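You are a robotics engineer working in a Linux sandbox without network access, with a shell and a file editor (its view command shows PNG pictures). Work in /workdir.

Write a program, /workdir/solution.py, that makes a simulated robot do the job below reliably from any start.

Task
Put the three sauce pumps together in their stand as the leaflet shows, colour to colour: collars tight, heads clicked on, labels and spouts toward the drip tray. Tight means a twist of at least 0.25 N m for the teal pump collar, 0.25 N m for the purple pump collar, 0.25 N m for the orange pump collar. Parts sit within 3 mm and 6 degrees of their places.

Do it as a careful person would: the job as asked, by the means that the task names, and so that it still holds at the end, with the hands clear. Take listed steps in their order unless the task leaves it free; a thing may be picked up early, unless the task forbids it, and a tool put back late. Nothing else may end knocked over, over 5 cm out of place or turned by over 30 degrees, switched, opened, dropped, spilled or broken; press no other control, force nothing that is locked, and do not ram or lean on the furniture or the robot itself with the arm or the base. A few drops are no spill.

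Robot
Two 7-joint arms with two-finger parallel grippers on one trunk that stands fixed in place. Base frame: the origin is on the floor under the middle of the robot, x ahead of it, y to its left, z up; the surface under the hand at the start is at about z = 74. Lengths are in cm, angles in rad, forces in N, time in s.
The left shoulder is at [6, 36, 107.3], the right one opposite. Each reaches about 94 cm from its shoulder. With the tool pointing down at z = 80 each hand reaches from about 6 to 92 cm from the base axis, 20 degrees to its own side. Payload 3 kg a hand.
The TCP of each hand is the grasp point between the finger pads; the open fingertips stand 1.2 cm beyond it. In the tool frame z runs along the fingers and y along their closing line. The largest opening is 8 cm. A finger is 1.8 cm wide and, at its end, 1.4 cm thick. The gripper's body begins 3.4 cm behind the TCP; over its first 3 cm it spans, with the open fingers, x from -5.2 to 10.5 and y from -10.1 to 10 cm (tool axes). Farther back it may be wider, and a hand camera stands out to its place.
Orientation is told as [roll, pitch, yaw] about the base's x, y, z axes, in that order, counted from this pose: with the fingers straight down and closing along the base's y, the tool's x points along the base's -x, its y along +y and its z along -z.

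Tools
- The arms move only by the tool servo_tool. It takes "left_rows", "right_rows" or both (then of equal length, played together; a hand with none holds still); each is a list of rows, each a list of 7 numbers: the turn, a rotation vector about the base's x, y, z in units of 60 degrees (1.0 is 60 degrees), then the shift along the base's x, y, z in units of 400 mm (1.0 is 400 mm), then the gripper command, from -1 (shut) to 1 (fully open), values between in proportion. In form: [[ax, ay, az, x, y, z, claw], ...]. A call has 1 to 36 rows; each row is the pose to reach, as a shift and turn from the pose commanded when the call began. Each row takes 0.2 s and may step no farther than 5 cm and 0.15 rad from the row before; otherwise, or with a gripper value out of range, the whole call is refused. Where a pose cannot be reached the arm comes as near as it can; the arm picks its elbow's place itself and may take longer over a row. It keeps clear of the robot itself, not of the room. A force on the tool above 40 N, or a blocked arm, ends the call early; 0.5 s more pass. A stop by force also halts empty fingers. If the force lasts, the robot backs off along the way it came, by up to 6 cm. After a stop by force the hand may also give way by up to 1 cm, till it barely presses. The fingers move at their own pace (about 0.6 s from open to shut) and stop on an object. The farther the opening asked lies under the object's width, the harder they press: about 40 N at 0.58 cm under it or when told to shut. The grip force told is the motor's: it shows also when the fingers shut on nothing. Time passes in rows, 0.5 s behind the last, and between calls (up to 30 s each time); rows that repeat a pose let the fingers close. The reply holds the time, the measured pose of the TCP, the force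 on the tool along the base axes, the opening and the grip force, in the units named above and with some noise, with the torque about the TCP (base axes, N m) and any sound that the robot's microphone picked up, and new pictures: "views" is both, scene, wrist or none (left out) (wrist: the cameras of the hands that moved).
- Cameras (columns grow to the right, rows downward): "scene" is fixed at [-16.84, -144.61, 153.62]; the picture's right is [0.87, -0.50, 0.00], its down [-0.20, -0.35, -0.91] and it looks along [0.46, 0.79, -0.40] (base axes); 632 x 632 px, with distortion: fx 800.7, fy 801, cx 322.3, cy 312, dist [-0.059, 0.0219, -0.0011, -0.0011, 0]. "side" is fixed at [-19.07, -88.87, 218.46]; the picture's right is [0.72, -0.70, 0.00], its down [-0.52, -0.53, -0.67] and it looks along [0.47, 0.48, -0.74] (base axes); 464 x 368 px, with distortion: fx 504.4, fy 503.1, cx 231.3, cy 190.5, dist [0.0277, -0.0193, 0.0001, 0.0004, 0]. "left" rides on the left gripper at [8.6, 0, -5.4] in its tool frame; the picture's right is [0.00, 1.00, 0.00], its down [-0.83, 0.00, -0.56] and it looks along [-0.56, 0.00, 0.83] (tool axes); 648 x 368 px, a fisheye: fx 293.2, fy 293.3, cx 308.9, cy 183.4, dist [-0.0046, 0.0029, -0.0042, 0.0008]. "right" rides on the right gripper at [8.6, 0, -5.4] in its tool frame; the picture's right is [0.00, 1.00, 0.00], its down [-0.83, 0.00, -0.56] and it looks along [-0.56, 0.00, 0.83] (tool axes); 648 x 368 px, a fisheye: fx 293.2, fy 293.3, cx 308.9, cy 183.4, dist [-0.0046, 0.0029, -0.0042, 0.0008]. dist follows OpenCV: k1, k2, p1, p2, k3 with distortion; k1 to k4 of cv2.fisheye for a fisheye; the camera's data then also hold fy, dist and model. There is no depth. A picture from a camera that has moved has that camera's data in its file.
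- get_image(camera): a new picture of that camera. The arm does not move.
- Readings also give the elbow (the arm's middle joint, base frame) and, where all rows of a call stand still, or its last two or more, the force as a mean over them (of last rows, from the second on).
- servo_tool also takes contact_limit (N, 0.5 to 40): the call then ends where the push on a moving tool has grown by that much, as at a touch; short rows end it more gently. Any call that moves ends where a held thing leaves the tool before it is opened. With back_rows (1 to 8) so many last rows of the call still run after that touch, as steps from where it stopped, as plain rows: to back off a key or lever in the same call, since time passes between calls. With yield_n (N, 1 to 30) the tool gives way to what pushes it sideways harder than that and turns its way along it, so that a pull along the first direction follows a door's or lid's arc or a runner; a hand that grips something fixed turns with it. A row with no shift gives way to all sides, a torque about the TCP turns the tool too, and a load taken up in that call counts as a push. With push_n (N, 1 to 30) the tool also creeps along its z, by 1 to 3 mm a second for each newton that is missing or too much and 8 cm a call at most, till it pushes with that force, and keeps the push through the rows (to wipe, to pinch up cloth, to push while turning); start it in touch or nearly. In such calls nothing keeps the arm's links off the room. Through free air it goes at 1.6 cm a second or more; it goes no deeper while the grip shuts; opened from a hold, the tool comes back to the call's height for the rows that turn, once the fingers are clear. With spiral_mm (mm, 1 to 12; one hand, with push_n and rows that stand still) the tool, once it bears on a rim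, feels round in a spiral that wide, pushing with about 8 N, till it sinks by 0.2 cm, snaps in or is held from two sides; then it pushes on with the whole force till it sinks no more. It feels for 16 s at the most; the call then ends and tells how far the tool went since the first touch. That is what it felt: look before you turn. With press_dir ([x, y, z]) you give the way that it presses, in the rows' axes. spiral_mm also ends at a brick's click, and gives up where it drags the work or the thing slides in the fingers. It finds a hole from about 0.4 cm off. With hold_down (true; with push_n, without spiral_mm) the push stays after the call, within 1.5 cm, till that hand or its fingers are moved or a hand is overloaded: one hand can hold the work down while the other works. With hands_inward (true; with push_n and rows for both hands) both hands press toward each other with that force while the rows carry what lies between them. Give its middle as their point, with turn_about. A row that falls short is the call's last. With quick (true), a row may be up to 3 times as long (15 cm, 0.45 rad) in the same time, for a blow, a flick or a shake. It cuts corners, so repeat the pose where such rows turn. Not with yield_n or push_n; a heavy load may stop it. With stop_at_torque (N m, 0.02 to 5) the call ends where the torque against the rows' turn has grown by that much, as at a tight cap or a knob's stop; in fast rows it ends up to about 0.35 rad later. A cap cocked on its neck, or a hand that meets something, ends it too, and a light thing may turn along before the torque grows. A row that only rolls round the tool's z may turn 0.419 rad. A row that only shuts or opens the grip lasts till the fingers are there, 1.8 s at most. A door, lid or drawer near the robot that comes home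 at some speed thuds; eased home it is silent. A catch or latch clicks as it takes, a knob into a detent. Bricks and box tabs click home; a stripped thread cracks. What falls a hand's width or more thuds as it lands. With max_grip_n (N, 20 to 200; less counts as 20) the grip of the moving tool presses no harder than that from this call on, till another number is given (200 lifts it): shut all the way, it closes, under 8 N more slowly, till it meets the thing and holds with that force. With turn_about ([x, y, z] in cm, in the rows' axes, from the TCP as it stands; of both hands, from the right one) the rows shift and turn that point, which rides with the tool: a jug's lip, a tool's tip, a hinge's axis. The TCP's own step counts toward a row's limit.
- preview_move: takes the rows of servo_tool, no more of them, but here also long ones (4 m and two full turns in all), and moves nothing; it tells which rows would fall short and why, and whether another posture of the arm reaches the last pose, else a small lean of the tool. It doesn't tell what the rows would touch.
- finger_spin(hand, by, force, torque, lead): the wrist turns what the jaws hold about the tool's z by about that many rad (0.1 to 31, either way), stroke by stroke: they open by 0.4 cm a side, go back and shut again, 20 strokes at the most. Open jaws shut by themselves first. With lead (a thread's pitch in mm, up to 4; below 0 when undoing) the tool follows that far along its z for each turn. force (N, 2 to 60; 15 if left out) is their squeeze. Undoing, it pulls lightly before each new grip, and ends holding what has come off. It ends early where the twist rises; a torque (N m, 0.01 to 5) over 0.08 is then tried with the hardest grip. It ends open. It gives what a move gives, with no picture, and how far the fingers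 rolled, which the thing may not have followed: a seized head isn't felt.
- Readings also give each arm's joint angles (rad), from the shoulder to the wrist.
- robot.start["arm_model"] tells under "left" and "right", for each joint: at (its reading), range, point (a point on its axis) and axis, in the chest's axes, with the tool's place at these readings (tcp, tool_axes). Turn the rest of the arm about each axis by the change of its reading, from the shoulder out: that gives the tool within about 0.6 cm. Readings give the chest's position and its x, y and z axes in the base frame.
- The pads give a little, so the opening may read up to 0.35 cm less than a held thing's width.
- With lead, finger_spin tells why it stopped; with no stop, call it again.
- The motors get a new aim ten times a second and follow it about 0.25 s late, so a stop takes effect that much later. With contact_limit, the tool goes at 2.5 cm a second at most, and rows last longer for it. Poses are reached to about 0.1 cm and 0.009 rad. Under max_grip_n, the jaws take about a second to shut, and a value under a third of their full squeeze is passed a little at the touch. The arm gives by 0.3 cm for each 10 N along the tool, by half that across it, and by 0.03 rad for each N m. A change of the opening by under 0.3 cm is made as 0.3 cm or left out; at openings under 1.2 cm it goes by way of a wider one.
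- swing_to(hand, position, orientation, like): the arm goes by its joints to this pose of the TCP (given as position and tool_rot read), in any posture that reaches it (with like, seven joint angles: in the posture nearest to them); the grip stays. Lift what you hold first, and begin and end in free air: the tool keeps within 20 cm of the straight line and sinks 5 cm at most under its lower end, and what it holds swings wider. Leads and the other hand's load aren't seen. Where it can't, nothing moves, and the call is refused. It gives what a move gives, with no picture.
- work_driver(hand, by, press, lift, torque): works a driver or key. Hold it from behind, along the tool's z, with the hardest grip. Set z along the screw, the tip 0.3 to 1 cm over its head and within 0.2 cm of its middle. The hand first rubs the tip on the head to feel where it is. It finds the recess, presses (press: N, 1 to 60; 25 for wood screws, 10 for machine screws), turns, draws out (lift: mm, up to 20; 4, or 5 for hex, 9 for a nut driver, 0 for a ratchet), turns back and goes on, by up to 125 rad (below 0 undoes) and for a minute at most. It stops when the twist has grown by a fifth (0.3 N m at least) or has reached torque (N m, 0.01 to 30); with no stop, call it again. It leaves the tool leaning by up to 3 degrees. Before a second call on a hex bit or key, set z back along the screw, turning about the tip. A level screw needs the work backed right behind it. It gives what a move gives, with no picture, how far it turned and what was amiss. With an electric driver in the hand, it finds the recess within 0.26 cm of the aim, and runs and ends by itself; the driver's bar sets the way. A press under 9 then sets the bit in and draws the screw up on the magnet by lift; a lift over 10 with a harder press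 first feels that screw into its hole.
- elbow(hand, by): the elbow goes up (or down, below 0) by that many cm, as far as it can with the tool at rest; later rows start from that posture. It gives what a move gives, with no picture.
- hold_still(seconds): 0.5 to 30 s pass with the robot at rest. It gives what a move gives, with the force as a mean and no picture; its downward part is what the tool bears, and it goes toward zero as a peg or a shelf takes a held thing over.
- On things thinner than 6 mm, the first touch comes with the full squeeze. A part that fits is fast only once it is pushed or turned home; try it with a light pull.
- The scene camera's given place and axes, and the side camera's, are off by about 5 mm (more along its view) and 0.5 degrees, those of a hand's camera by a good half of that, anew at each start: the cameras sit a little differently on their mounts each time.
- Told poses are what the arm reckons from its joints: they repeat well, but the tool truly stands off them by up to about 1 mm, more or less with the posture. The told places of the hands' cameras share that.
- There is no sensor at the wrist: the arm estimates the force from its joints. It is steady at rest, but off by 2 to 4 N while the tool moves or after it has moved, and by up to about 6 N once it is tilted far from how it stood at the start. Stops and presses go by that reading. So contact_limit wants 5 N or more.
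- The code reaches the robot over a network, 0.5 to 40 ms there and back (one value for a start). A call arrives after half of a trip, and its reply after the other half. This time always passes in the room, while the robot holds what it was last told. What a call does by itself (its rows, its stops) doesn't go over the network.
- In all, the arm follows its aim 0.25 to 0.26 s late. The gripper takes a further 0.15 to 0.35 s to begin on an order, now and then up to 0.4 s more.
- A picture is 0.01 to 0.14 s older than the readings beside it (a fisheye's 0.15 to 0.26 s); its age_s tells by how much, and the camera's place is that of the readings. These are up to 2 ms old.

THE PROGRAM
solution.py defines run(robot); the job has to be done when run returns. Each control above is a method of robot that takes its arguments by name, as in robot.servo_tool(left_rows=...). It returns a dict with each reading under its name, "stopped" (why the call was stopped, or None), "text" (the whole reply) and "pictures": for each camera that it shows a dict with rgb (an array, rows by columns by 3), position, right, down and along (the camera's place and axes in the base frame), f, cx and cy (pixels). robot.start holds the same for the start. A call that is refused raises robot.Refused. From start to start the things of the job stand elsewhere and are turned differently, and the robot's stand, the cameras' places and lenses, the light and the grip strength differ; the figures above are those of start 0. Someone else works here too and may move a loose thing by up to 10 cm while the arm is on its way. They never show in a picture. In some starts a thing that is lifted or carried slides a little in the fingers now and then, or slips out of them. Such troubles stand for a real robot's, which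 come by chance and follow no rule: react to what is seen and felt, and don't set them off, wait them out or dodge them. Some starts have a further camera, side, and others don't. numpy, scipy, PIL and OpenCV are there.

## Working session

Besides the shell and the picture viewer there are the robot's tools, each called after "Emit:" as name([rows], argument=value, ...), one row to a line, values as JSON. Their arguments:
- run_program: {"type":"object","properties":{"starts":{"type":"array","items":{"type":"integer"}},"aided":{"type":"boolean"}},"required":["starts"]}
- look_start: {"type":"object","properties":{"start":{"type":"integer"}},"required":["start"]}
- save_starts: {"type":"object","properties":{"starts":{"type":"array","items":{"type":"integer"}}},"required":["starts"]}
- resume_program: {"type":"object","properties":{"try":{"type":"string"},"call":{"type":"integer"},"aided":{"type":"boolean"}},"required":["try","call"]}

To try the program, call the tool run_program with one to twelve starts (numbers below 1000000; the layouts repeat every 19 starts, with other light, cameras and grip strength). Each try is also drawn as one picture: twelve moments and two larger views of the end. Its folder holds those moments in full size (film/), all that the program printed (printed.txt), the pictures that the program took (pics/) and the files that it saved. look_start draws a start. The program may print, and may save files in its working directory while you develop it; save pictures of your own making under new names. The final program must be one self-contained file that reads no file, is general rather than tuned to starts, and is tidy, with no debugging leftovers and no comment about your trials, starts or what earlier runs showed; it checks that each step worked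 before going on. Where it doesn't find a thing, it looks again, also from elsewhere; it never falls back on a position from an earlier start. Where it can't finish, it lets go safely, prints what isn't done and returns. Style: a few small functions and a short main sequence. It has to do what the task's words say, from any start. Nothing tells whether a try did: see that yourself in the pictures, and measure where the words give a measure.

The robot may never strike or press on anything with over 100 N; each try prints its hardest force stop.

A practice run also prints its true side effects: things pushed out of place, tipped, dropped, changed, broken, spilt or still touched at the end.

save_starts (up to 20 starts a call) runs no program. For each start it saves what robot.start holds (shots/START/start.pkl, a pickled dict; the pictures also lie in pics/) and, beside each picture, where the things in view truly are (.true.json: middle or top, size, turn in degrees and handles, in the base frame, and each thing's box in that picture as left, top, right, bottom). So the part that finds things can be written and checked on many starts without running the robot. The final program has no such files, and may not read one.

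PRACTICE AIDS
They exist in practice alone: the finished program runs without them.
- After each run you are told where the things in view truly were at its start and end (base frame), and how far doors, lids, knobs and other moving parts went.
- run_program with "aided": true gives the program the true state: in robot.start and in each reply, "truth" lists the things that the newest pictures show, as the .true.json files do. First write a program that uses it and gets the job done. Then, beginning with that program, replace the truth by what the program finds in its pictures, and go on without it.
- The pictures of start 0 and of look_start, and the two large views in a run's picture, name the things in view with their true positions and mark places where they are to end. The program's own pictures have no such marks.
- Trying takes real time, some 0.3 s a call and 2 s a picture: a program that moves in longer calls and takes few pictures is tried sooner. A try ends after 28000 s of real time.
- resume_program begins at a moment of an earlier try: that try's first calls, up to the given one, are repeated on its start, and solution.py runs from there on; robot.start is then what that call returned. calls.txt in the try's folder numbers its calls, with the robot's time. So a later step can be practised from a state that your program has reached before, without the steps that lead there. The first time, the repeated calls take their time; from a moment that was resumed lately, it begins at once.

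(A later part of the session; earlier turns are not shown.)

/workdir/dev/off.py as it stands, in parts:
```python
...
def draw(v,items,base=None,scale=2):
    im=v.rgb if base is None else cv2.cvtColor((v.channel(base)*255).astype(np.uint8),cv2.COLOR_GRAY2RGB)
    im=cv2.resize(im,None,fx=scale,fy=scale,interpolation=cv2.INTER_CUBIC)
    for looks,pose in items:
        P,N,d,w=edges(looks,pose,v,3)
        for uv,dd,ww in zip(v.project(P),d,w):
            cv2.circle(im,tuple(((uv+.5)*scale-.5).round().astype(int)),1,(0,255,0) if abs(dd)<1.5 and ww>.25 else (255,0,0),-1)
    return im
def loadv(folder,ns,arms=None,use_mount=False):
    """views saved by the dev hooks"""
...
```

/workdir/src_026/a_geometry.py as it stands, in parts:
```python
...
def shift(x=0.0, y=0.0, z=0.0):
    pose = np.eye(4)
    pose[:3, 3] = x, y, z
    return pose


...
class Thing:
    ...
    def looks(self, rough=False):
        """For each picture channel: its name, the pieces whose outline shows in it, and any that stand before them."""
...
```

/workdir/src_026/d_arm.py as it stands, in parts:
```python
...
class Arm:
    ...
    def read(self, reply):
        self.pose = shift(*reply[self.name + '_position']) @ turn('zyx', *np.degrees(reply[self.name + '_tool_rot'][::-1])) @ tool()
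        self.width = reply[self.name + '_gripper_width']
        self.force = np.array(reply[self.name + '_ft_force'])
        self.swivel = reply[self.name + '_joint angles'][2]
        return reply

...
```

```bash
cd /workdir; export OMP_NUM_THREADS=1 OPENBLAS_NUM_THREADS=1; cat src/b_vision.py; cat > tmp/look19.py <<'E'
exec(open('dev/off.py').read())
V,arms=loadv('runs/030_start162',[19,18],use_mount=True)
t=Thing('collar','teal',shift(83.53,-35.34,75.2))
ims=[draw(v,[(t.looks(),t.pose)]) for v in V]
cv2.imwrite('tmp/a.png',cv2.cvtColor(np.vstack(ims),cv2.COLOR_RGB2BGR))
E
python tmp/look19.py
```

```text
# ---------------------------------------------------------------- pictures

def glassiness(warm, green):
    """A bottle shows by its label, by its green tinge, and by paling the wood behind it."""
    label = cv2.morphologyEx(np.uint8((green < -.045) | (warm > .68)), cv2.MORPH_OPEN, np.ones((2, 2)))
    label = cv2.morphologyEx(label, cv2.MORPH_CLOSE, np.ones((7, 7)))
    veil = np.clip((.39 - warm) / .1, 0, 1)
    tinge = np.clip((green + .015 * warm - .002) / .033, -.5, 1.4) * veil
    pale = cv2.morphologyEx(np.minimum(veil, np.clip((warm - .09) / .08, 0, 1)), cv2.MORPH_OPEN, np.ones((5, 5)))
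    return cv2.GaussianBlur(np.where(label, 1, np.minimum(tinge * (1 - pale) + pale, 1.4)), (0, 0), 1.3)


class View:
    """One picture of a hand's fisheye camera."""

    def __init__(self, picture, arm):
        self.arm, self.tool = arm, arm.pose.copy()
        u, _, vt = np.linalg.svd(np.array([picture['right'], picture['down'], picture['along']], float).T)
        self.told = shift(*picture['position'])
        self.told[:3, :3] = u @ vt
        self.focal = np.array([picture['f'], picture['fy']])
        self.middle = np.array([picture['cx'], picture['cy']])
        self.lens = np.r_[picture['dist'][::-1], 1.0]
        self.rgb = np.asarray(picture['rgb'])
        self.channels = {}
        self.free = self.free_part(arm.width)

    @property
    def pose(self):
        return self.told @ self.arm.mount

    def project(self, points):
        pose = self.pose
        local = (points - pose[:3, 3]) @ pose[:3, :3]
        radius = np.hypot(local[..., 0], local[..., 1]) + 1e-9
        angle = np.minimum(np.arctan2(radius, local[..., 2]), 1.6)
        return local[..., :2] * (angle * np.polyval(self.lens, angle ** 2) / radius)[..., None] * self.focal + self.middle

    def free_part(self, width):
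        """1 where the picture shows the room, 0 on the hand itself and outside the lens's circle."""
        free = np.zeros(self.rgb.shape[:2], np.uint8)
        cv2.circle(free, tuple(int(v) for v in self.middle), int(1.07 * self.focal[0]), 1, -1)
        palm = [np.r_[box([-2.2, 2.2], [y, y + 2], [-3.4]), box([-3, 3], [y, y + 2], [-6])] for y in range(-10, 10, 2)]
        for piece in fingers(width) + palm:
            cv2.fillConvexPoly(free, cv2.convexHull(self.project(carry(self.tool, piece)).astype(np.int32)), 0)
        return cv2.erode(free, np.ones((9, 9), np.uint8), borderValue=0).astype(np.float32)

    def tints(self):
        """Warmth and greenness, freed of the camera's colour cast by way of the wooden table."""
        red, green, blue = cv2.split(np.log(cv2.GaussianBlur(self.rgb.astype(np.float32), (0, 0), .8) + 5))
        warm, greenish = red - blue, green - .6 * red - .4 * blue
        wood = (self.free > 0) & (warm > .25) & (warm < .7) & (abs(greenish) < .1)
        if wood.sum() < 2000:
            return warm, greenish - .02
        return warm - np.median(warm[wood]) + .44, greenish - np.median(greenish[wood])

    def channel(self, name):
        """How much each pixel looks like the named stuff, from 0 to 1."""
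        if name not in self.channels:
            warm, green = self.tints()
            logs = np.log(cv2.GaussianBlur(self.rgb.astype(np.float32), (0, 0), .6) + 10)
            if name == 'glass':
                value = glassiness(warm, green)
            elif name == 'white':
                value = np.minimum((.4 - abs(warm)) / .2, (logs.mean(2) - np.median(logs.mean(2)[self.free > 0]) - .1) / .3)
            elif name == 'lines':
                slope = np.sqrt(sum(cv2.Sobel(logs, -1, k, 1 - k) ** 2 for k in (0, 1)).mean(2)) / 8
                slope = cv2.GaussianBlur(slope, (0, 0), 1)
                value = np.tanh((slope - np.percentile(slope[self.free > 0], 30)) / .16)
            else:
                value = {'teal': np.minimum((green - .02) / .25, (-warm - 1.1 * green + .05) / .15),
                         'purple': (-green - .04) / .26, 'orange': (warm - .5) / .45,
                         'pale': (.38 - warm) / .15, 'grey': (logs.mean(2) - 2.5) / 3.1}[name]
            self.channels[name] = np.clip(value, 0, 1).astype(np.float32)
        return self.channels[name]

    def sample(self, name, points):
        """The channel's values at these points, and which of them are in sight."""
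        pixels = self.project(points).astype(np.float32).reshape(-1, points.shape[-2], 2)
        values, seen = (cv2.remap(image, pixels, None, cv2.INTER_LINEAR).reshape(points.shape[:-1])
                        for image in (self.channel(name), self.free))
        return values, seen > .99


def outline(pieces, before, pose, view, spacing=5.0):
    """Points on the pieces' common outline as the camera sees it, and the outward step of one pixel at each."""
    eye = view.pose[:3, 3]
    rays = [carry(pose, piece) - eye for piece in pieces + before]
    ahead = unit(unit(np.concatenate(rays)).mean(0))
    right = unit(np.cross(ahead, [.36, .48, .8]))
    plane = np.array([right, np.cross(ahead, right)]).T
    hulls = []
    for ray in rays:
        flat = ray @ plane / np.maximum(ray @ ahead, 1e-3)[:, None]
        corners = ray[cv2.convexHull(flat.astype(np.float32), returnPoints=False)[:, 0]]
        following = np.roll(corners, -1, 0)
        hulls.append((corners, following, unit(np.cross(following, corners))))
    points, normals = [], []
    for k, (corners, following, outward) in enumerate(hulls[:len(pieces)]):
        ends = np.r_[0, np.cumsum(np.linalg.norm(unit(following) - unit(corners), axis=1))] * view.focal[0]
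        where = np.interp(np.arange(spacing / 2, ends[-1], spacing), ends, np.arange(len(ends)))
        side = where.astype(int)
        ray = corners[side] + (where - side)[:, None] * (following - corners)[side]
        shows = np.ones(len(ray), bool)
        for other in hulls[:k] + hulls[k + 1:]:
            shows &= ((unit(ray) + outward[side] * 1.5 / view.focal[0]) @ other[2].T).max(1) > 0
        points.append(ray[shows])
        normals.append(outward[side][shows])
    points, normals = np.concatenate(points), np.concatenate(normals)
    return points + eye, normals * np.linalg.norm(points, axis=1, keepdims=True) / view.focal[0]


def faces(pose, view):
    """Whether the camera sees the front of a bottle's label."""
    return unit(carry(inverse(pose), view.pose[:3, 3]) - LABEL.mean(0))[0] < -.2


def edges(looks, pose, view, reach):
    """Outline points, their normals per pixel, how far out the picture's edge lies, and how clear it is."""
    found = []
    steps = np.arange(-reach - 2, reach + 3.0)
    for name, pieces, *before in looks:
        points, normals = outline(pieces, before, pose, view)
        if not len(points) or pieces[0] is LABEL and not faces(pose, view):
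            continue
        values, seen = view.sample(name, points[:, None] + steps[:, None] * normals[:, None])
        if name == 'glass':
            values = ndimage.uniform_filter1d(values, 3, axis=0)
        fall = values[:, :-2] - values[:, 2:]
        fall = {'lines': 1.5 * (values[:, 1:-1] - values.min(1, keepdims=True)), 'grey': np.minimum(abs(fall) * 6, 1.5),
                'glass': fall * 2.5}.get(name, fall * 1.7)
        fall = fall * (seen[:, :-2] & seen[:, 2:])
        best = (fall * np.exp(-(steps[1:-1] / (reach + 1)) ** 2))[:, 1:-1].argmax(1) + 1
        before, peak, after = (fall[np.arange(len(best)), best + k] for k in (-1, 0, 1))
        fine = np.clip((after - before) / (2 * np.maximum(2 * peak - before - after, 1e-3)), -1, 1)
        keep = seen[:, reach:reach + 5].all(1)
        found.append(np.c_[points, normals / (normals ** 2).sum(1, keepdims=True), steps[best + 1] + fine,
                           np.clip(peak, 0, 1)][keep])
    found = np.concatenate(found or [np.zeros((0, 8))])
    return found[:, :3], found[:, 3:6], found[:, 6], found[:, 7]


def levers(frame, points, normals):
    """How many pixels the outline moves outward for each part of a nudge of that frame."""
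    axes = frame[:3, :3]
    return np.c_[normals @ axes, np.cross(points - frame[:3, 3], normals) @ axes]


def robust_step(slopes, misses, weights, known, doubt, scale):
    """Least squares with a prior, in which edges that lie far off count little."""
    step = np.zeros(slopes.shape[1])
    for k in range(3):
        weighted = slopes.T * weights / (1 + ((misses - slopes @ step) / (scale * (2 if k == 0 else 1))) ** 2)
        step = np.linalg.solve(weighted @ slopes + np.diag(doubt ** -2), weighted @ misses + known / doubt ** 2)
    return step


def fit(looks, pose, views, doubt, reaches=(8, 8, 5, 3, 2, 2), pivot=None, trust=.25, bleed=.25):
    """The pose near the given one whose outline lies best on the pictures' edges.

    The doubt is told in the thing's own axes, or in those of the pivot.
    """
    frame = guess = pose if pivot is None else pivot
    inside = inverse(frame) @ pose
    for reach in reaches:
        points, normals, misses, weights = map(np.concatenate, zip(*(edges(looks, frame @ inside, v, reach) for v in views)))
        slopes = np.c_[levers(frame, points, normals), np.ones(len(points))]
        frame = nudged(frame, robust_step(slopes, misses, trust * weights ** 2, np.r_[offset(frame, guess), 0],
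                                          np.r_[doubt, bleed], reach / 2.5))
    return frame @ inside


def support(looks, pose, views):
    """The share of the outline in sight that lies on a clear edge."""
    _, _, misses, weights = map(np.concatenate, zip(*(edges(looks, pose, view, 3) for view in views)))
    return float((np.minimum(weights * 2, 1) * np.exp(-(misses / 2) ** 4)).sum() / (len(misses) + 5))


def calibrate(stand, arm, views):
    """Fit the camera's seat on its mount, together with the stand's place as this arm reckons it."""
    pose, doubt = stand.pose, np.r_[spread([3, 3, .05], [.1, .1, 5]), spread(.5, .6), .25]
    for reach in (12, 12, 8, 5, 3, 2, 2, 2):
        rows = []
        for view in views:
            points, normals, misses, weights = edges(stand.looks(rough=reach > 3), pose, view, reach)
            rows.append(np.c_[levers(pose, points, normals), -levers(view.pose, points, normals), np.ones(len(points)),
                              misses, weights ** 2 / 4])
        rows = np.concatenate(rows)
        known = np.r_[offset(pose, stand.pose), offset(arm.mount, np.eye(4)), 0]
        step = robust_step(rows[:, :-2], rows[:, -2], rows[:, -1], known, doubt, reach / 2.5)
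        pose, arm.mount = nudged(pose, step[:6]), nudged(arm.mount, step[6:12])
    return pose
```

View /workdir/tmp/a.png

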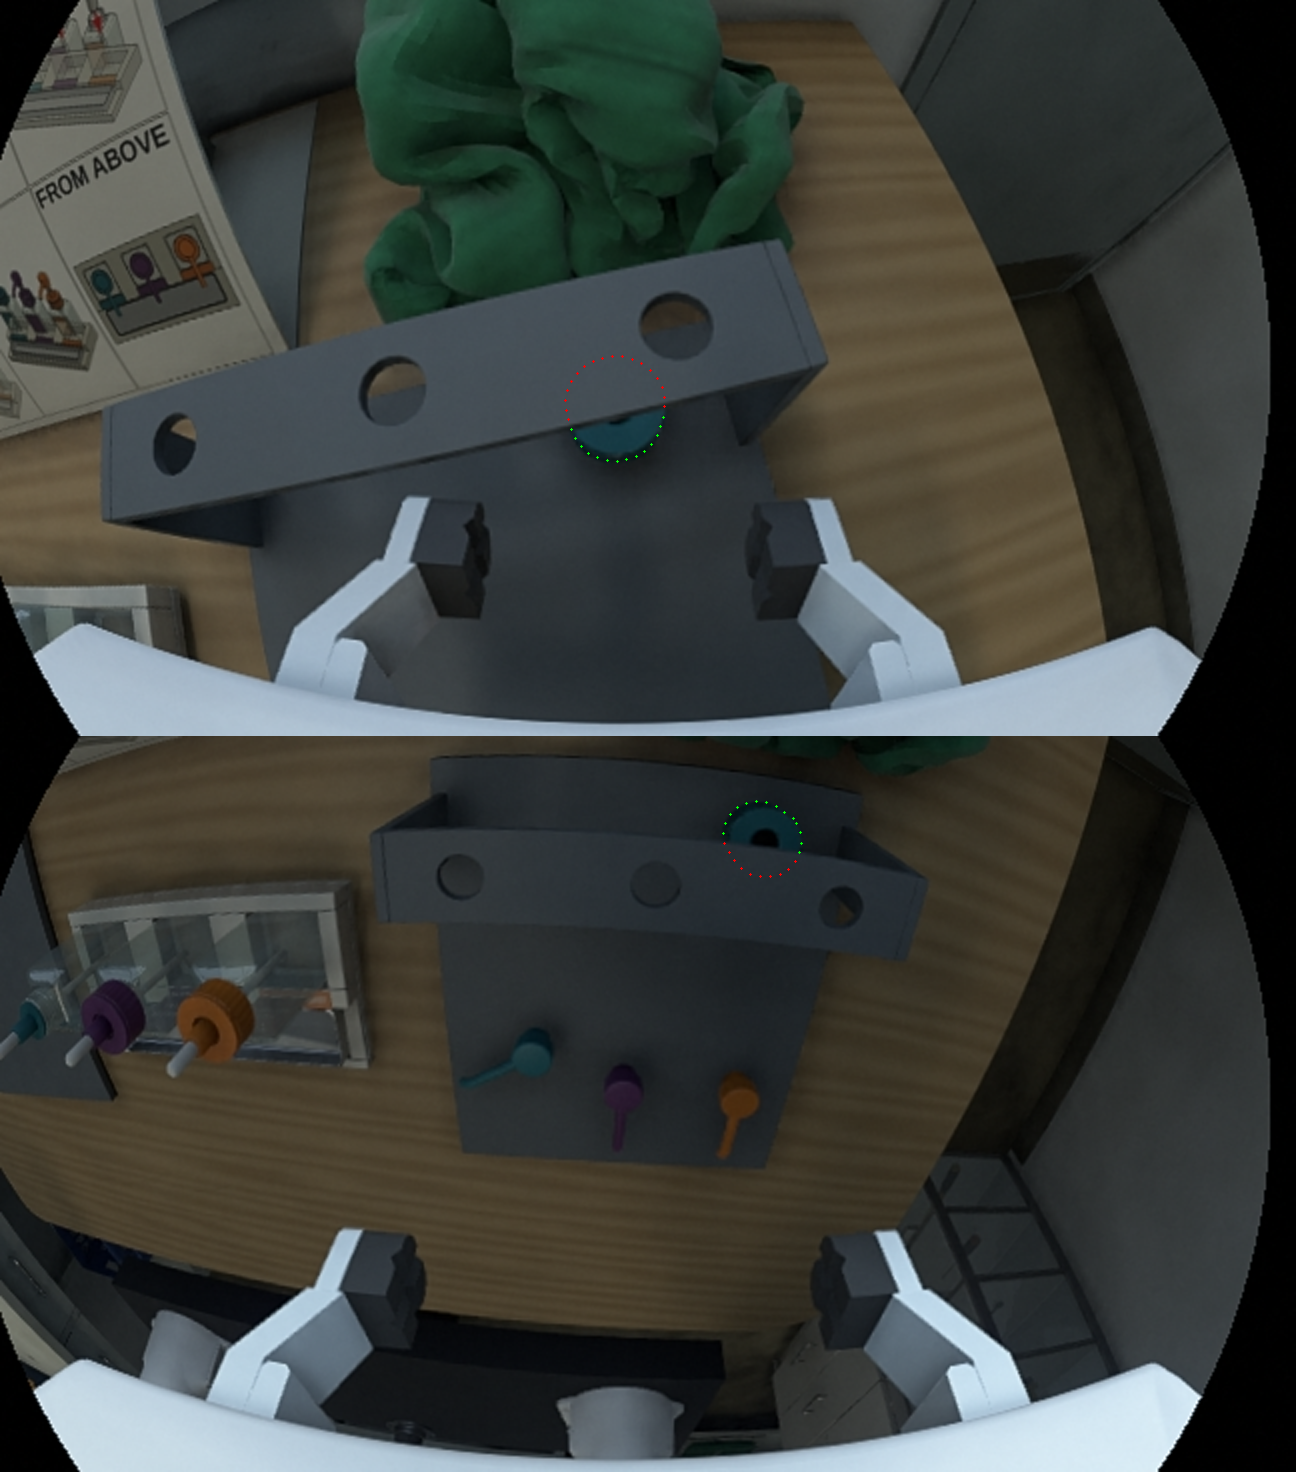

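```bash
cd /workdir; cat src/a_geometry.py; cat src/c_search.py
```

```text
"""Assemble three sauce pumps in their stand: tray, bottles, tubes, collars, heads.

Every thing is a set of convex pieces.  Its pose is found by fitting their outline to the pictures of the
hand cameras, and the same pieces keep the hands clear of it.  Lengths are in cm, poses are 4 x 4 matrices.
"""
import itertools
from collections import namedtuple

import cv2
import numpy as np
from scipy import ndimage
from scipy.spatial import ConvexHull
from scipy.spatial.transform import Rotation

TABLE = 74.0
BOARD, RACK_TOP = 1.2, 11.2            # over the table
CRUISE = TABLE + 18.7               # hands and loads travel above this height
CAMERA = np.array([8.6, 0, -5.4])   # in the tool's axes
HOME_JOINTS = [-.27, -.4, 0, 2.55, 0, 1, -.28]
WRIST_BACK = 20.7                   # from the TCP to the wrist's centre
TWIST = 0.45                        # N m, well over what counts as tight
POCKET_Y = {'orange': -8.5, 'purple': 0.0, 'teal': 8.5}
COLOURS = tuple(POCKET_Y)
SEAT_Z = {'tray': 1.0, 'bottle': 1.0, 'tube': 11.8, 'collar': 10.4, 'head': 14.5}     # in the leaflet's order
ENTRY = {'tray': 1.7, 'bottle': 2.0, 'tube': 8.8, 'collar': 5.4, 'head': 1.3}         # above the seat, where it first meets it
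SNUG = {'tray': .14, 'bottle': .28, 'tube': .28, 'collar': .28, 'head': .28}          # above the seat, at which it counts as in
REST = {'collar': .7, 'head': .87}                                                    # above the seat, till it is fastened
SYMMETRY = {'tray': 180, 'bottle': 360, 'tube': 15, 'collar': 15, 'head': 360}        # degrees


# ---------------------------------------------------------------- poses

def shift(x=0.0, y=0.0, z=0.0):
    pose = np.eye(4)
    pose[:3, 3] = x, y, z
    return pose


def spin(vector):
    pose = np.eye(4)
    pose[:3, :3] = cv2.Rodrigues(np.asarray(vector, float))[0]
    return pose


def turn(axes, *degrees):
    """Turns about the named axes, each about the axis as the turns before have left it."""
    pose = np.eye(4)
    for axis, angle in zip(axes, degrees):
        pose = pose @ spin(np.eye(3)['xyz'.index(axis)] * np.radians(angle))
    return pose


def tool(yaw=0.0, pitch=0.0):
    """A hand with its fingers down; pitch points them away from the camera's side."""
    return turn('zy', yaw, 180 - pitch)


def inverse(pose):
    return np.linalg.inv(pose)


def carry(pose, points):
    return np.asarray(points) @ pose[:3, :3].T + pose[:3, 3]


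def rotvec(matrix):
    return Rotation.from_matrix(matrix[:3, :3]).as_rotvec()


def nudged(pose, step):
    """The pose shifted by step[:3] and turned about its origin by step[3:], in its own axes."""
    return pose @ shift(*step[:3]) @ spin(step[3:6])


def offset(start, end):
    """The step that nudges start to end."""
    between = inverse(start) @ end
    return np.r_[between[:3, 3], rotvec(between)]


def tilt(pose):
    return np.degrees(np.arccos(np.clip(pose[2, 2], -1, 1)))


def heading(pose):
    return np.degrees(np.arctan2(pose[1, 0] - pose[0, 1], pose[0, 0] + pose[1, 1]))


def levelled(pose):
    return shift(*pose[:3, 3]) @ turn('z', heading(pose))


def backed(pose, way, lead=3.0):
    """Where a hand is that far before the pose: it comes straight down, and for the lead along its fingers."""
    return shift(z=max(way - lead, 0)) @ pose @ shift(z=-min(way, lead))


def first(pair):
    return pair[0]


def unit(vectors):
    return vectors / (np.linalg.norm(vectors, axis=-1, keepdims=True) + 1e-12)


def spread(cm, degrees):
    """Expected errors along and about a thing's own axes, as one vector."""
    return np.r_[np.broadcast_to(cm, 3), np.radians(np.broadcast_to(degrees, 3))]


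# ---------------------------------------------------------------- shapes
# A thing's origin is the middle of its foot; its label or spout faces -x.

def box(xs, ys, zs):
    return np.array(list(itertools.product(xs, ys, zs)), float)


def ring(z, radius, half_x=0.0, half_y=0.0):
    """A circle, or a rectangle with corners of that radius."""
    angles = np.radians(np.arange(7.5, 360, 15))
    x, y = np.cos(angles), np.sin(angles)
    return np.c_[radius * x + np.sign(x) * max(half_x - radius, 0),
                 radius * y + np.sign(y) * max(half_y - radius, 0), np.full(len(x), z)]


def rod(low, high, radius):
    return np.r_[ring(low, radius), ring(high, radius)]


def pipe(start, end, radius):
    """A rod between two points of the x-z plane."""
    dx, dz = np.subtract(end, start)
    place = shift(start[0], 0, start[1]) @ turn('y', np.degrees(np.arctan2(dx, dz)))
    return carry(place, rod(0, np.hypot(dx, dz), radius))


BOTTLE = [np.r_[ring(0, .6, 2.3, 2.3), ring(.4, .6, 2.56, 2.56), ring(8.6, .6, 2.56, 2.56), ring(9.2, .6, 2, 2)],
          rod(9.2, 10.8, 1.46)]
LABEL = box([-2.6, -2.58], [-1.87, 1.87], [3.52, 8.0])
BOSS = [rod(0, .2, 1.4), rod(.2, 2, .65)]
STEM = rod(2, 4, .39)
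DIP = [rod(-2.7, 0, .85), rod(-8.8, -2.7, .3)]
COLLAR = [rod(0, 2, 1.97)]
COLLAR_HOLE, COLLAR_MOUTH, OVER = ring(2, .78), ring(0, 1.62), shift(z=2) @ turn('x', 180)
HEAD = [rod(0, 1.2, .87), rod(1.2, 2.6, 1.3), pipe((-1, 1.98), (-5.05, 1.85), .38), pipe((-4.9, 1.9), (-5.75, 1.25), .36)]
TRAY = [np.r_[ring(0, .5, 2.35, 11), ring(1.6, .5, 2.35, 11)]]
TRAY_RIM, TRAY_FLOOR = ring(1.52, .45, 2.33, 10.98), ring(.28, .3, 2.09, 10.74)
STAND = [box([-6.9, 6.9], [-12.5, 12.5], [0, 1.4]), box([-1, 6.9], [-12.5, 12.5], [0, 3])]
STAND_TOP = [box([-6.9, -1], [-12.5, 12.5], [1.43]), box([-1], [-12.5, 12.5], [1.43, 3]), box([-1, 6.9], [-12.5, 12.5], [3])]
POCKETS = [box([.35, 5.8], [y - 2.7, y + 2.7], [3]) for y in POCKET_Y.values()]
STAND_LABELS = {c: [box([-1.02, .27], [y - 2.73, y + 2.73], [2.2, 3.02])] for c, y in POCKET_Y.items()}
RACK = [box([-1.7, 1.7], [-12.2, 12.2], [-1, 0]), box([-1.7, 1.7], [-12.2, -11], [-10, 0]),
        box([-1.7, 1.7], [11, 12.2], [-10, 0])]
PARTS_BOARD = [box([-25.1, 4], [-12.1, 12.1], [-RACK_TOP, BOARD - RACK_TOP])]     # from the top of its rack
LEAFLET = [np.r_[box([16.5, 40], [-26, 26], [0]), box([32, 40], [-26, 26], [27])]]
FINGER = [box([-.9, .9], [0, 1.4], [-.6, 1.2]), np.r_[box([-.9, .9], [0, 1.4], [-.6]), box([-1.05, 1.05], [.3, 2.6], [-2.2, -3.4])]]
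PALM = [np.r_[box([-2.1, 2.1], [-10.2, 10.2], [-3.4, -10.3]), box([-3.2, 3.2], [-3, 3], [-8, -10.3])],
        box([-5.2, -2], [-1.6, 1.6], [-4.3, -8]), box([2, 9], [-.6, .6], [-6.2, -9.8]),
        carry(shift(*CAMERA) @ turn('y', -34), box([-1.25, 1.25], [-1.25, 1.25], [0, -2.5]))]
WRIST = [rod(-27, -10.3, 4.7), box([-3.5, 3.5], [-10, 10], [-11, -15.5])]


def fingers(width):
    return [(piece + [0, width / 2, 0]) * [1, side, 1] for piece in FINGER for side in (1, -1)]


class Solid:
    """Convex pieces that tell how far points lie outside them."""

    def __init__(self, pieces):
        self.pieces = pieces
        self.planes = [np.unique(ConvexHull(piece).equations.round(4), axis=0) for piece in pieces]
        self.corners = np.concatenate(pieces)
        self.low, self.high = self.corners.min(0), self.corners.max(0)

    def distance(self, points):
        return np.min([(points @ planes[:, :3].T + planes[:, 3]).max(1) for planes in self.planes], axis=0)

    def lattice(self, step, margin=0.0):
        axes = [np.linspace(a - margin, b + margin, int((b - a + 2 * margin) / step) + 2) for a, b in zip(self.low, self.high)]
        return box(*axes)


SOLIDS = {kind: Solid(pieces) for kind, pieces in dict(
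    stand=STAND, rack=RACK, board=PARTS_BOARD, leaflet=LEAFLET, tray=TRAY, bottle=BOTTLE, tube=BOSS + [STEM] + DIP,
    collar=COLLAR, head=HEAD).items()}


class Thing:
    def __init__(self, kind, colour=None, pose=None):
        self.kind, self.colour, self.pose = kind, colour, pose
        self.solid = SOLIDS[kind]
        self.views = []                 # the pictures that show it where it is now
        self.labelled = False           # whether it is known on which side a bottle's label is
        self.fastened = False           # whether a collar has come tight, or a head has clicked on
        self.staged = False             # whether it has been put where it is easy to get at
        self.seated = False

    def __str__(self):
        return f'{self.colour} {self.kind}' if self.colour else self.kind

    @property
    def middle(self):
        return carry(self.pose, (self.solid.low + self.solid.high) / 2)

    @property
    def toppled(self):
        return self.pose is not None and tilt(self.pose) > 55

    def looks(self, rough=False):
        """For each picture channel: its name, the pieces whose outline shows in it, and any that stand before them."""
        if self.kind == 'stand':
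            return [('white', STAND_TOP), *STAND_LABELS.items()] if rough else [('grey', STAND_TOP), ('grey', POCKETS)]
        if self.kind == 'tray':
            return [('lines', [TRAY_RIM]), ('lines', [TRAY_FLOOR])]
        if self.kind == 'bottle':
            return [('glass', BOTTLE)] + ([(self.colour, [LABEL])] if self.colour and not rough else [])
        if self.kind == 'tube':
            return [(self.colour, BOSS, STEM), ('grey', [STEM])] + ([('grey', DIP)] if self.toppled else [])
        return [(self.colour, self.solid.pieces)]


# ---------------------------------------------------------------- searching

class Volume:
    """How much each cell of a box of space looks like one stuff, over all the pictures that show it."""

    def __init__(self, views, name, low, high, step):
        self.low, self.step, self.taken = np.asarray(low, float), step, []
        axes = [np.arange(a, b, step) for a, b in zip(low, high)]
        self.points = np.stack(np.meshgrid(*axes, indexing='ij'), -1)
        total, count = 0.0, 0.0
        for view in views:
            values, seen = view.sample(name, self.points.reshape(len(axes[0]), -1, 3))
            total, count = total + values * seen, count + seen
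        self.cells = (total / (np.maximum(count, min(3, len(views))) + .3)).reshape(self.points.shape[:3])

    def erase(self, thing, margin):
        local = carry(inverse(thing.pose), self.points)
        near = ((local > thing.solid.low - margin) & (local < thing.solid.high + margin)).all(-1)
        near[near] = thing.solid.distance(local[near]) < margin
        self.cells[near] = 0
        self.taken.append(thing)

    def vacant(self, points):
        """Whether the points lie, for the most part, outside the things that are known already."""
        return all((t.solid.distance(carry(inverse(t.pose), points)) < 0).mean() < .25 for t in self.taken)

    def match(self, solid, probes, weights, turns, size, count, highest):
        """Poses that fill the cells well, best first; their lowest point is at most that high over the table."""
        blob = ndimage.gaussian_filter(self.cells, size / self.step, mode='nearest')
        blob -= .8 * ndimage.gaussian_filter(blob, np.array([2, 2, 0]) * size / self.step, mode='nearest')
        places = np.array(np.unravel_index(np.argsort(-blob, axis=None)[:12 * count], blob.shape)).T
        middle = probes[weights > 0].mean(0)
        pad = int(np.linalg.norm(probes - middle, axis=1).max() / self.step) + 2
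        cells = np.pad(self.cells, pad)
        strides = np.array(cells.strides) // cells.itemsize
        found = []
        for index, turned in enumerate(turns):
            lowest = self.low[2] + places[:, 2] * self.step + carry(turned, solid.corners - middle)[:, 2].min() - TABLE
            chosen = places[(lowest > -1) & (lowest < highest)][:count]
            reach = np.rint(carry(turned, probes - middle) / self.step).astype(int) @ strides
            scores = cells.ravel()[((chosen + pad) @ strides)[:, None] + reach] @ weights
            found.append(np.c_[scores, np.full(len(chosen), index), self.low + chosen * self.step])
        found = np.concatenate(found)
        return (shift(*row[2:]) @ turns[int(row[1])] @ shift(*-middle) for row in found[np.argsort(-found[:, 0])[:20000]])


def probes_of(solid, step, skin, level=None):
    """Points inside a shape, which count for it, and points in a shell around it, which count against it."""
    points = solid.lattice(step, 2 * skin)
    if level:
        points[:, 2] = level
    distance = solid.distance(points)
    inside, around = points[distance < 0], points[(distance > skin) & (distance < 2 * skin)]
    inside, around = (p[np.random.default_rng(0).permutation(len(p))[:120]] for p in (inside, around))
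    return np.r_[inside, around], np.r_[np.full(len(inside), 1 / len(inside)), np.full(len(around), -.7 / len(around))]


def tipped(tilts, rolls):
    """Turns that tip a thing over each way by each tilt, rolled about its own axis."""
    return [turn('zyz', a, t, r) for t in tilts for a in range(0, 360, 12 if t > 45 else 40) for r in rolls]


RIM_PROBES = np.r_[box([-2.3, 2.3], np.arange(-10, 10.1, 1), [1.4]), box(np.arange(-2, 2.1, .5), [-11, 11], [1.4])]
SEARCH = {  # cell size, probes with their weights, upright headings, other turns, blur and number of the places tried
    'stand': (.7, probes_of(SOLIDS['stand'], 1, 1, 1.3), range(0, 360, 5), [], 4, 3000),
    'tray': (.4, (RIM_PROBES, np.full(len(RIM_PROBES), 1 / len(RIM_PROBES))), range(0, 180, 3),
             [turn('zxy', a, *t) for a in range(0, 180, 3) for t in ((-6, 0), (6, 0), (0, -14), (0, 14))], 2.5, 9000),
    'bottle': (.7, probes_of(SOLIDS['bottle'], .7, .7), range(0, 90, 10), tipped((5, 30, 65, 90), (0, 45)), 2, 1500),
    'collar': (.4, probes_of(SOLIDS['collar'], .35, .5), [0], tipped((5, 30, 60, 90), [0]), .8, 500),
    'head': (.35, probes_of(SOLIDS['head'], .25, .5), range(0, 360, 6), tipped((90,), (90, 270)) + tipped((10, 170), (0, 180)), 1, 900),
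    'tube': (.35, probes_of(Solid(BOSS), .2, .4), [0], tipped((5, 45, 90), [0]), .5, 600)}


def distinct(poses, solid, count):
    """The first few poses that differ in the space they fill, and no more than three about any one place."""
    chosen, marks, middle = [], solid.corners[::5], solid.corners.mean(0)
    places, reach = np.zeros((0, 3)), .35 * (solid.high - solid.low).max()
    for pose in poses:
        near = np.flatnonzero(np.linalg.norm(places - carry(pose, middle), axis=1) < reach)
        if len(near) < 3 and all(solid.distance(carry(inverse(chosen[k]) @ pose, marks)).max() > .7 for k in near):
            chosen.append(pose)
            places = np.r_[places, [carry(pose, middle)]]
            if len(chosen) == count:
                break
    return chosen


def rested(thing, pose):
    """The pose set flat on the floor that it is near, and how it is then free to move; None if it is not near one."""
    axis = np.abs(pose[2, :3]).argmax()
    up = pose[:3, axis] * np.sign(pose[2, axis])
    flat = pose.copy()
    flat[:3, :3] = spin(unit(np.cross(up, [0, 0, 1])) * np.arccos(min(up[2], 1)))[:3, :3] @ pose[:3, :3]
    middle = thing.solid.corners.mean(0)
    flat[:3, 3] += carry(pose, middle) - carry(flat, middle)
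    gaps = [floor - carry(flat, thing.solid.corners)[:, 2].min() for floor in (TABLE, TABLE + BOARD)]
    if thing.kind == 'tube':
        gaps = [TABLE + RACK_TOP - flat[2, 3]]
    gap = min(gaps, key=abs)
    if up[2] > .95 and abs(gap) < .9 and (axis == 2 or thing.kind == 'bottle'):
        level = np.arange(3) == axis
        return shift(z=gap) @ flat, spread(np.where(level, .01, 1), np.where(level, 20, .1))


def refine(thing, pose, views, rough=False, reaches=(8, 5, 3, 2, 2)):
    """The support and pose of the best fit nearby; lying flat on a floor is the likelier."""
    looks = Thing(thing.kind, thing.colour, pose).looks(rough)
    free = fit(looks, pose, views, spread(1, 15), reaches)
    found = [(support(looks, free, views) - .04, free)]
    resting = rested(thing, free) or rested(thing, pose)
    if resting:
        flat = fit(looks, resting[0], views, resting[1], reaches)
        found.append((support(looks, flat, views), flat))
    return max(found, key=first)


def variants(thing, pose):
    """Poses that a fit may have mistaken for this one."""
    middle = shift(*(thing.solid.low + thing.solid.high) / 2)
    turns = [turn(axis, angle) for axis in 'xy' for angle in (-9, 9)] + [shift(z=-.4), shift(z=.4)]
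    turns += {'bottle': [turn('z', 30), turn('z', -30)] + [shift(z=z) @ turn('x', 180) for z in (-1, -2.2)],
              'stand': [turn('z', 180)]}.get(thing.kind, [])
    lying = [shift(*carry(pose, [0, 0, .6])) @ turn('zy', yaw, 85) @ shift(z=-.6) for yaw in range(0, 360, 20) if thing.kind == 'tube']
    return [pose @ middle @ t @ inverse(middle) for t in turns] + lying


def search(thing, views, low, high, others):
    """The support and pose of the thing's best match in that box of space."""
    step, (probes, weights), headings, other_turns, size, places = SEARCH[thing.kind]
    volume = Volume(views, thing.looks(True)[0][0], low, high, step)
    for other in others:
        volume.erase(other, .6)
    highest = 3.3 if thing.kind in ('stand', 'tray', 'bottle') else 20
    poses = [pose for turns, count in (([turn('z', a) for a in headings], 8), (other_turns, 9)) if turns
             for pose in distinct(volume.match(thing.solid, probes, weights, turns, size, places, highest), thing.solid, count)]
    found = [refine(thing, pose, views, True, (12, 8, 8, 5, 3, 2)) for pose in poses]
    for count in (3, 1, 0):
        found = [pair for pair in found if volume.vacant(carry(pair[1], probes[weights > 0]))] or [(0, shift(*low))]
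        found.sort(key=first, reverse=True)
        if tilt(found[0][1]) < 1 and found[0][0] > .6:
            break
        places = [carry(pose, probes[weights > 0].mean(0)) for _, pose in found]
        leaders = [pose for k, (_, pose) in enumerate(found) if all(np.linalg.norm(places[k] - p) > 3 for p in places[:k])]
        found += [refine(thing, variant, views, True) for pose in leaders[:count] for variant in variants(thing, pose)]
    return found[0]


def right_way_up(pose, views):
    """A collar's pose, turned over if need be: its top has the small hole, and its foot the wide mouth."""
    def shown(pose):
        return sum(support([('grey', [rim])], pose, [view]) for rim, side in ((COLLAR_HOLE, 1), (COLLAR_MOUTH, -1))
                   for view in views if side * unit(carry(inverse(pose), view.pose[:3, 3]))[2] > .35)
    return max(pose, pose @ OVER, key=shown)


def read_label(pose, views):
    """For a bottle: how well a label shows, its colour, and the pose turned so that the label faces -x."""
    found = [(0.0, None, pose)]
    patch = box([-2.62], np.linspace(-1.6, 1.6, 7), np.linspace(3.6, 7.6, 9))
    for quarter in range(0, 360, 90):
        turned = pose @ turn('z', quarter)
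        for colour in COLOURS:
            samples = [view.sample(colour, carry(turned, patch)[None]) for view in views if faces(turned, view)]
            shown = sum(np.minimum(values * 2.5, 1)[seen].sum() for values, seen in samples)
            found.append((shown / (sum(seen.sum() for _, seen in samples) + 15), colour, turned))
    return max(found, key=first)
```

```bash
cd /workdir; cat src/d_arm.py; cat final.py; cat dev/hooks.py
```

```text
# ---------------------------------------------------------------- arms

class Trouble(Exception):
    """A step did not go as planned."""


def skin(pieces, step):
    """Points all over the faces of convex pieces."""
    weights = np.array([(u, v, 40 - u - v) for u in range(41) for v in range(41 - u)]) / 40
    points = np.concatenate([weights @ face for piece in pieces for face in piece[ConvexHull(piece).simplices]])
    points = np.r_[np.concatenate(pieces), points]
    return points[np.unique(np.rint(points / step), axis=0, return_index=True)[1]]


FINGER_SKIN = skin(FINGER, .5)
BODY_SKIN = np.r_[skin(PALM, .8), skin(WRIST, 1.6)]


def hand_skin(opening):
    finger = FINGER_SKIN + [0, opening / 2, 0]
    return np.r_[finger, finger * [1, -1, 1], BODY_SKIN]


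def clearance(points, things, most=2.0, floor=TABLE):
    """How far the points keep from the table and from these things, counted up to `most`."""
    least = min(most, points[:, 2].min() - floor)
    for thing in things:
        local = carry(inverse(thing.pose), points)
        near = local[((local > thing.solid.low - least) & (local < thing.solid.high + least)).all(1)]
        if len(near):
            least = min(least, thing.solid.distance(near).min())
        if least <= 0:
            break
    return least


class Load:
    """A part in a hand."""

    def __init__(self, part, grasp, hold, width):
        self.part, self.grasp, self.width = part, grasp, width
        self.hold = hold                # its pose in the tool's axes
        self.origin = part.pose         # where it was taken from


class Arm:
    def __init__(self, robot, name):
        self.robot, self.name, self.side = robot, name, 1 if name == 'left' else -1
        self.shoulder = np.array([6, 36 * self.side, 107.3])
        self.home = shift(45, 48 * self.side, 105) @ tool()
        self.mount = np.eye(4)          # the camera's true seat, from its told one
        self.stand = None               # the stand's pose as this arm reckons it
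        self.opening = 8.0              # the opening asked of the fingers
        self.lead = 3.0                 # how far it has to back off along its fingers before it goes up
        self.missed = []                # poses that the arm has failed to get to
        self.load = None
        self.read(robot.start)

    def read(self, reply):
        self.pose = shift(*reply[self.name + '_position']) @ turn('zyx', *np.degrees(reply[self.name + '_tool_rot'][::-1])) @ tool()
        self.width = reply[self.name + '_gripper_width']
        self.force = np.array(reply[self.name + '_ft_force'])
        self.swivel = reply[self.name + '_joint angles'][2]
        return reply

    def look(self):
        return View(self.robot.get_image(camera=self.name)['pictures'][self.name], self)

    def split(self, pose):
        """The tool's swing away from straight down, its yaw within the wrist's range, and the middle of that range."""
        up = -pose[:3, 2]
        swing = unit(np.array([-up[1], up[0], 0])) * np.arccos(np.clip(up[2], -1, 1))
        out = pose[:3, 3] + WRIST_BACK * up - self.shoulder
        middle = np.degrees(np.arctan2(out[1], out[0])) - 45 * self.side
        return swing, (heading(spin(-swing) @ pose @ tool()) - middle + 180) % 360 - 180 + middle, middle

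    def spare(self, pose):
        """How many cm of reach the arm has left at this pose; below 0 it doesn't get there."""
        out = carry(pose, [0, 0, -WRIST_BACK]) - self.shoulder
        along = out @ pose[:3, 2]
        _, yaw, middle = self.split(pose)
        bent_back = np.r_[unit(out[:2]), .55] @ pose[:3, 2]
        return min(71 - np.hypot(along, np.sqrt(out @ out - along ** 2) - 8.8), (152 - abs(yaw - middle)) / 5, 60 * (.56 - bent_back))

    def line(self, start, goal, step):
        """The poses from start to goal, one for each row."""
        (swing0, yaw0, _), (swing1, yaw1, _) = self.split(start), self.split(goal)
        way = goal[:3, 3] - start[:3, 3]
        angle = np.radians(abs(yaw1 - yaw0)) + np.linalg.norm(swing1 - swing0)
        count = int(max(np.linalg.norm(way) / step, angle / min(.12, step / 12))) + 1
        return [shift(*start[:3, 3] + t * way) @ spin(swing0 + t * (swing1 - swing0)) @ tool(yaw0 + t * (yaw1 - yaw0))
                for t in np.arange(1, count + 1) / count]

    def call(self, control, **arguments):
        """Use one of the robot's controls, and see that the load is still there afterwards."""
        try:
            reply = self.read(getattr(self.robot, control)(**arguments))
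        except self.robot.Refused as refusal:
            raise Trouble(f'{self.name} arm: {refusal}') from None
        stopped = reply['stopped'] or ''
        if self.load and (self.width < self.load.width / 2 or 'left the tool' in stopped):
            lost, self.load = self.load, None
            lost.part.pose = self.pose @ lost.hold
            raise Trouble(f'the {lost.part} slipped out of the fingers')
        if 'blocked' in stopped:
            self.missed.append(self.pose)
            raise Trouble(f'the {self.name} arm was blocked')
        return reply

    def servo(self, poses, **options):
        rows = [[*rotvec(pose @ inverse(self.pose)) / np.radians(60), *(pose - self.pose)[:3, 3] / 40, self.opening / 4 - 1]
                for pose in poses]
        return self.call('servo_tool', **{self.name + '_rows': rows}, views='none', **options)

    def follow(self, poses, **options):
        """Go through the poses in as many calls as it takes; tell what stopped the arm, if anything did."""
        while poses:
            turns = [np.linalg.norm(rotvec(pose @ inverse(self.pose))) > 2.8 for pose in poses[:36]]
            count = turns.index(True) if any(turns) else len(turns)
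            stopped = self.servo(poses[:count], **options)['stopped']
            if stopped:
                return stopped
            miss = offset(self.pose, poses[count - 1])
            if not options and (np.linalg.norm(miss[:3]) > .3 or np.linalg.norm(miss[3:]) > .02):
                self.servo(self.line(self.pose, poses[count - 1], 2) + [poses[count - 1]] * 2)
                miss = offset(self.pose, poses[count - 1])
                if np.linalg.norm(miss[:3]) > .5 or np.linalg.norm(miss[3:]) > .035:
                    self.missed.append(poses[count - 1])
                    raise Trouble(f'the {self.name} arm fell short')
            poses = poses[count:]

    def move(self, *goals, step=4.0):
        """Go through free air by straight lines, and come to rest."""
        poses = [self.pose]
        for goal in goals:
            poses += self.line(poses[-1], goal, step)
        stopped = self.follow(poses[1:] + poses[-1:] * 2)
        if stopped:
            raise Trouble(f'{self.name} arm: {stopped}')

    def feel(self, goal, limit, beyond=0.0, step=.3):
        """Go straight to the goal, or that far below it, till something pushes back; tell the height left."""
        stopped = self.follow(self.line(self.pose, shift(z=-beyond) @ goal, step), contact_limit=limit)
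        log('   feel', round(self.pose[2, 3] - goal[2, 3], 2), self.force, (stopped or '')[:60])
        return self.pose[2, 3] - goal[2, 3]

    def lifted(self, pose):
        """The pose, raised as far as the hand and its load need to pass over everything."""
        points = hand_skin(self.opening if self.load is None else self.width)
        if self.load:
            points = np.r_[points, carry(self.load.hold, self.load.part.solid.corners)]
        return shift(z=max(0, CRUISE - carry(pose, points)[:, 2].min())) @ pose

    def travel(self, goal):
        """Go up, across and down."""
        across = [self.lifted(pose) for pose in [self.pose] + self.line(self.pose, goal, 3.2)]
        if np.hypot(*(goal - self.pose)[:2, 3]) < 1 and np.linalg.norm(offset(self.pose, goal)[3:]) < .15:
            across = []
        self.move(*across, goal)

    def grip(self, opening, force=200):
        self.opening = min(opening, 8.0)
        self.servo([self.pose], max_grip_n=force)
import glob,ast
text=''.join(open(f).read() for f in sorted(glob.glob('/workdir/src/[a-z]_*.py')))
lines=[l for l in text.split('\n') if not l.strip().startswith(('log(','_note('))]
out='\n'.join(lines); ast.parse(out)
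assert 'err(' not in out and 'DEV' not in out
open('/workdir/solution.py','w').write(out); print(len(lines),'lines; longest',max(map(len,lines)))


# ---------------------------------------------------------------- DEV HOOKS
import pickle as _pk, time as _time, os as _os
np.set_printoptions(precision=2, suppress=True, linewidth=220)
_LOG = open('log.txt', 'w')
DEV = dict(n=0, truth={}, t=0.0, calls=0)
_view_init = View.__init__
def _init(self, picture, arm):
    _view_init(self, picture, arm)
    DEV['n'] += 1; self.n = DEV['n']
    p = {k: v for k, v in picture.items() if k != 'rgb'}
    p.update(p=arm.pose[:3, 3].copy(), R=arm.pose[:3, :3].copy(), width=arm.width, hand=arm.name, mount=arm.mount.copy(), t=DEV['t'],
             truth=DEV.get('last'), load=str(arm.load.part) if arm.load else None, hold=arm.load.hold if arm.load else None)
    p['png'] = cv2.imencode('.png', np.asarray(picture['rgb']))[1]
    _os.makedirs('v', exist_ok=True)
    _pk.dump(p, open(f'v/{self.n:03d}.pkl', 'wb'))
View.__init__ = _init
def _note(reply):
    if reply.get('truth'):
        DEV['last'] = reply['truth']
        DEV['truth'].update({t['name']: t for t in reply['truth']})
def _look(self):
    reply = self.robot.get_image(camera=self.name); _note(reply); DEV['calls'] += 1
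    return View(reply['pictures'][self.name], self)
Arm.look = _look
_read = Arm.read
def _read2(self, reply):
    _read(self, reply); DEV['t'] = reply['time']; DEV['calls'] += 1
    notes = [l[:200] for l in reply['text'].split('\n') if not l.startswith(('time', 'left_', 'right_', 'chest')) and 'joints allow' not in l and 'stops so far' not in l and 'changed by as much as was asked' not in l]
    if notes or DEV.get('verbose'):
        log(f"      [{self.name} p={self.pose[:3, 3]} w={self.width} F={self.force}]", notes)
    return reply
Arm.read = _read2
NAMES = {'bottle': '{} tasting bottle', 'collar': '{} pump collar', 'head': '{} pump head', 'tube': '{} pump tube', 'tray': 'steel drip tray', 'stand': 'pump stand'}
MID = {'bottle': [0, 0, 5.4], 'collar': [0, 0, 1], 'head': [-2.35, 0, 1.3], 'tube': [0, 0, -2.4], 'tray': [0, 0, .8], 'stand': [0, 0, 1.5]}
def truth_pose(thing):
    t = DEV['truth'].get(NAMES[thing.kind].format(thing.colour))
    if t: return shift(*t['centre']) @ turn('z', t['yaw'] + 90) @ shift(*-np.array(MID[thing.kind]))
def err(thing, pose=None):
    pose = thing.pose if pose is None else pose
    t = DEV['truth'].get(NAMES[thing.kind].format(thing.colour))
    s = f"{carry(pose, MID[thing.kind])} yaw {heading(pose):.1f} tilt {tilt(pose):.1f}"
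    if t:
        per = {'tray': 180, 'head': 360, 'bottle': 360, 'stand': 360}.get(thing.kind)
        dy = (heading(pose) - t['yaw'] - 90 + per / 2) % per - per / 2 if per else 0
        s += f" ERR {carry(pose, MID[thing.kind]) - t['centre']} yaw {dy:.1f} truetilt {t['tilt']}"
    return s
def log(*a):
    print(f"{DEV['t']:6.1f} c{DEV['calls'] - 2} v{DEV['n']}", *a, flush=True, file=_LOG)
```

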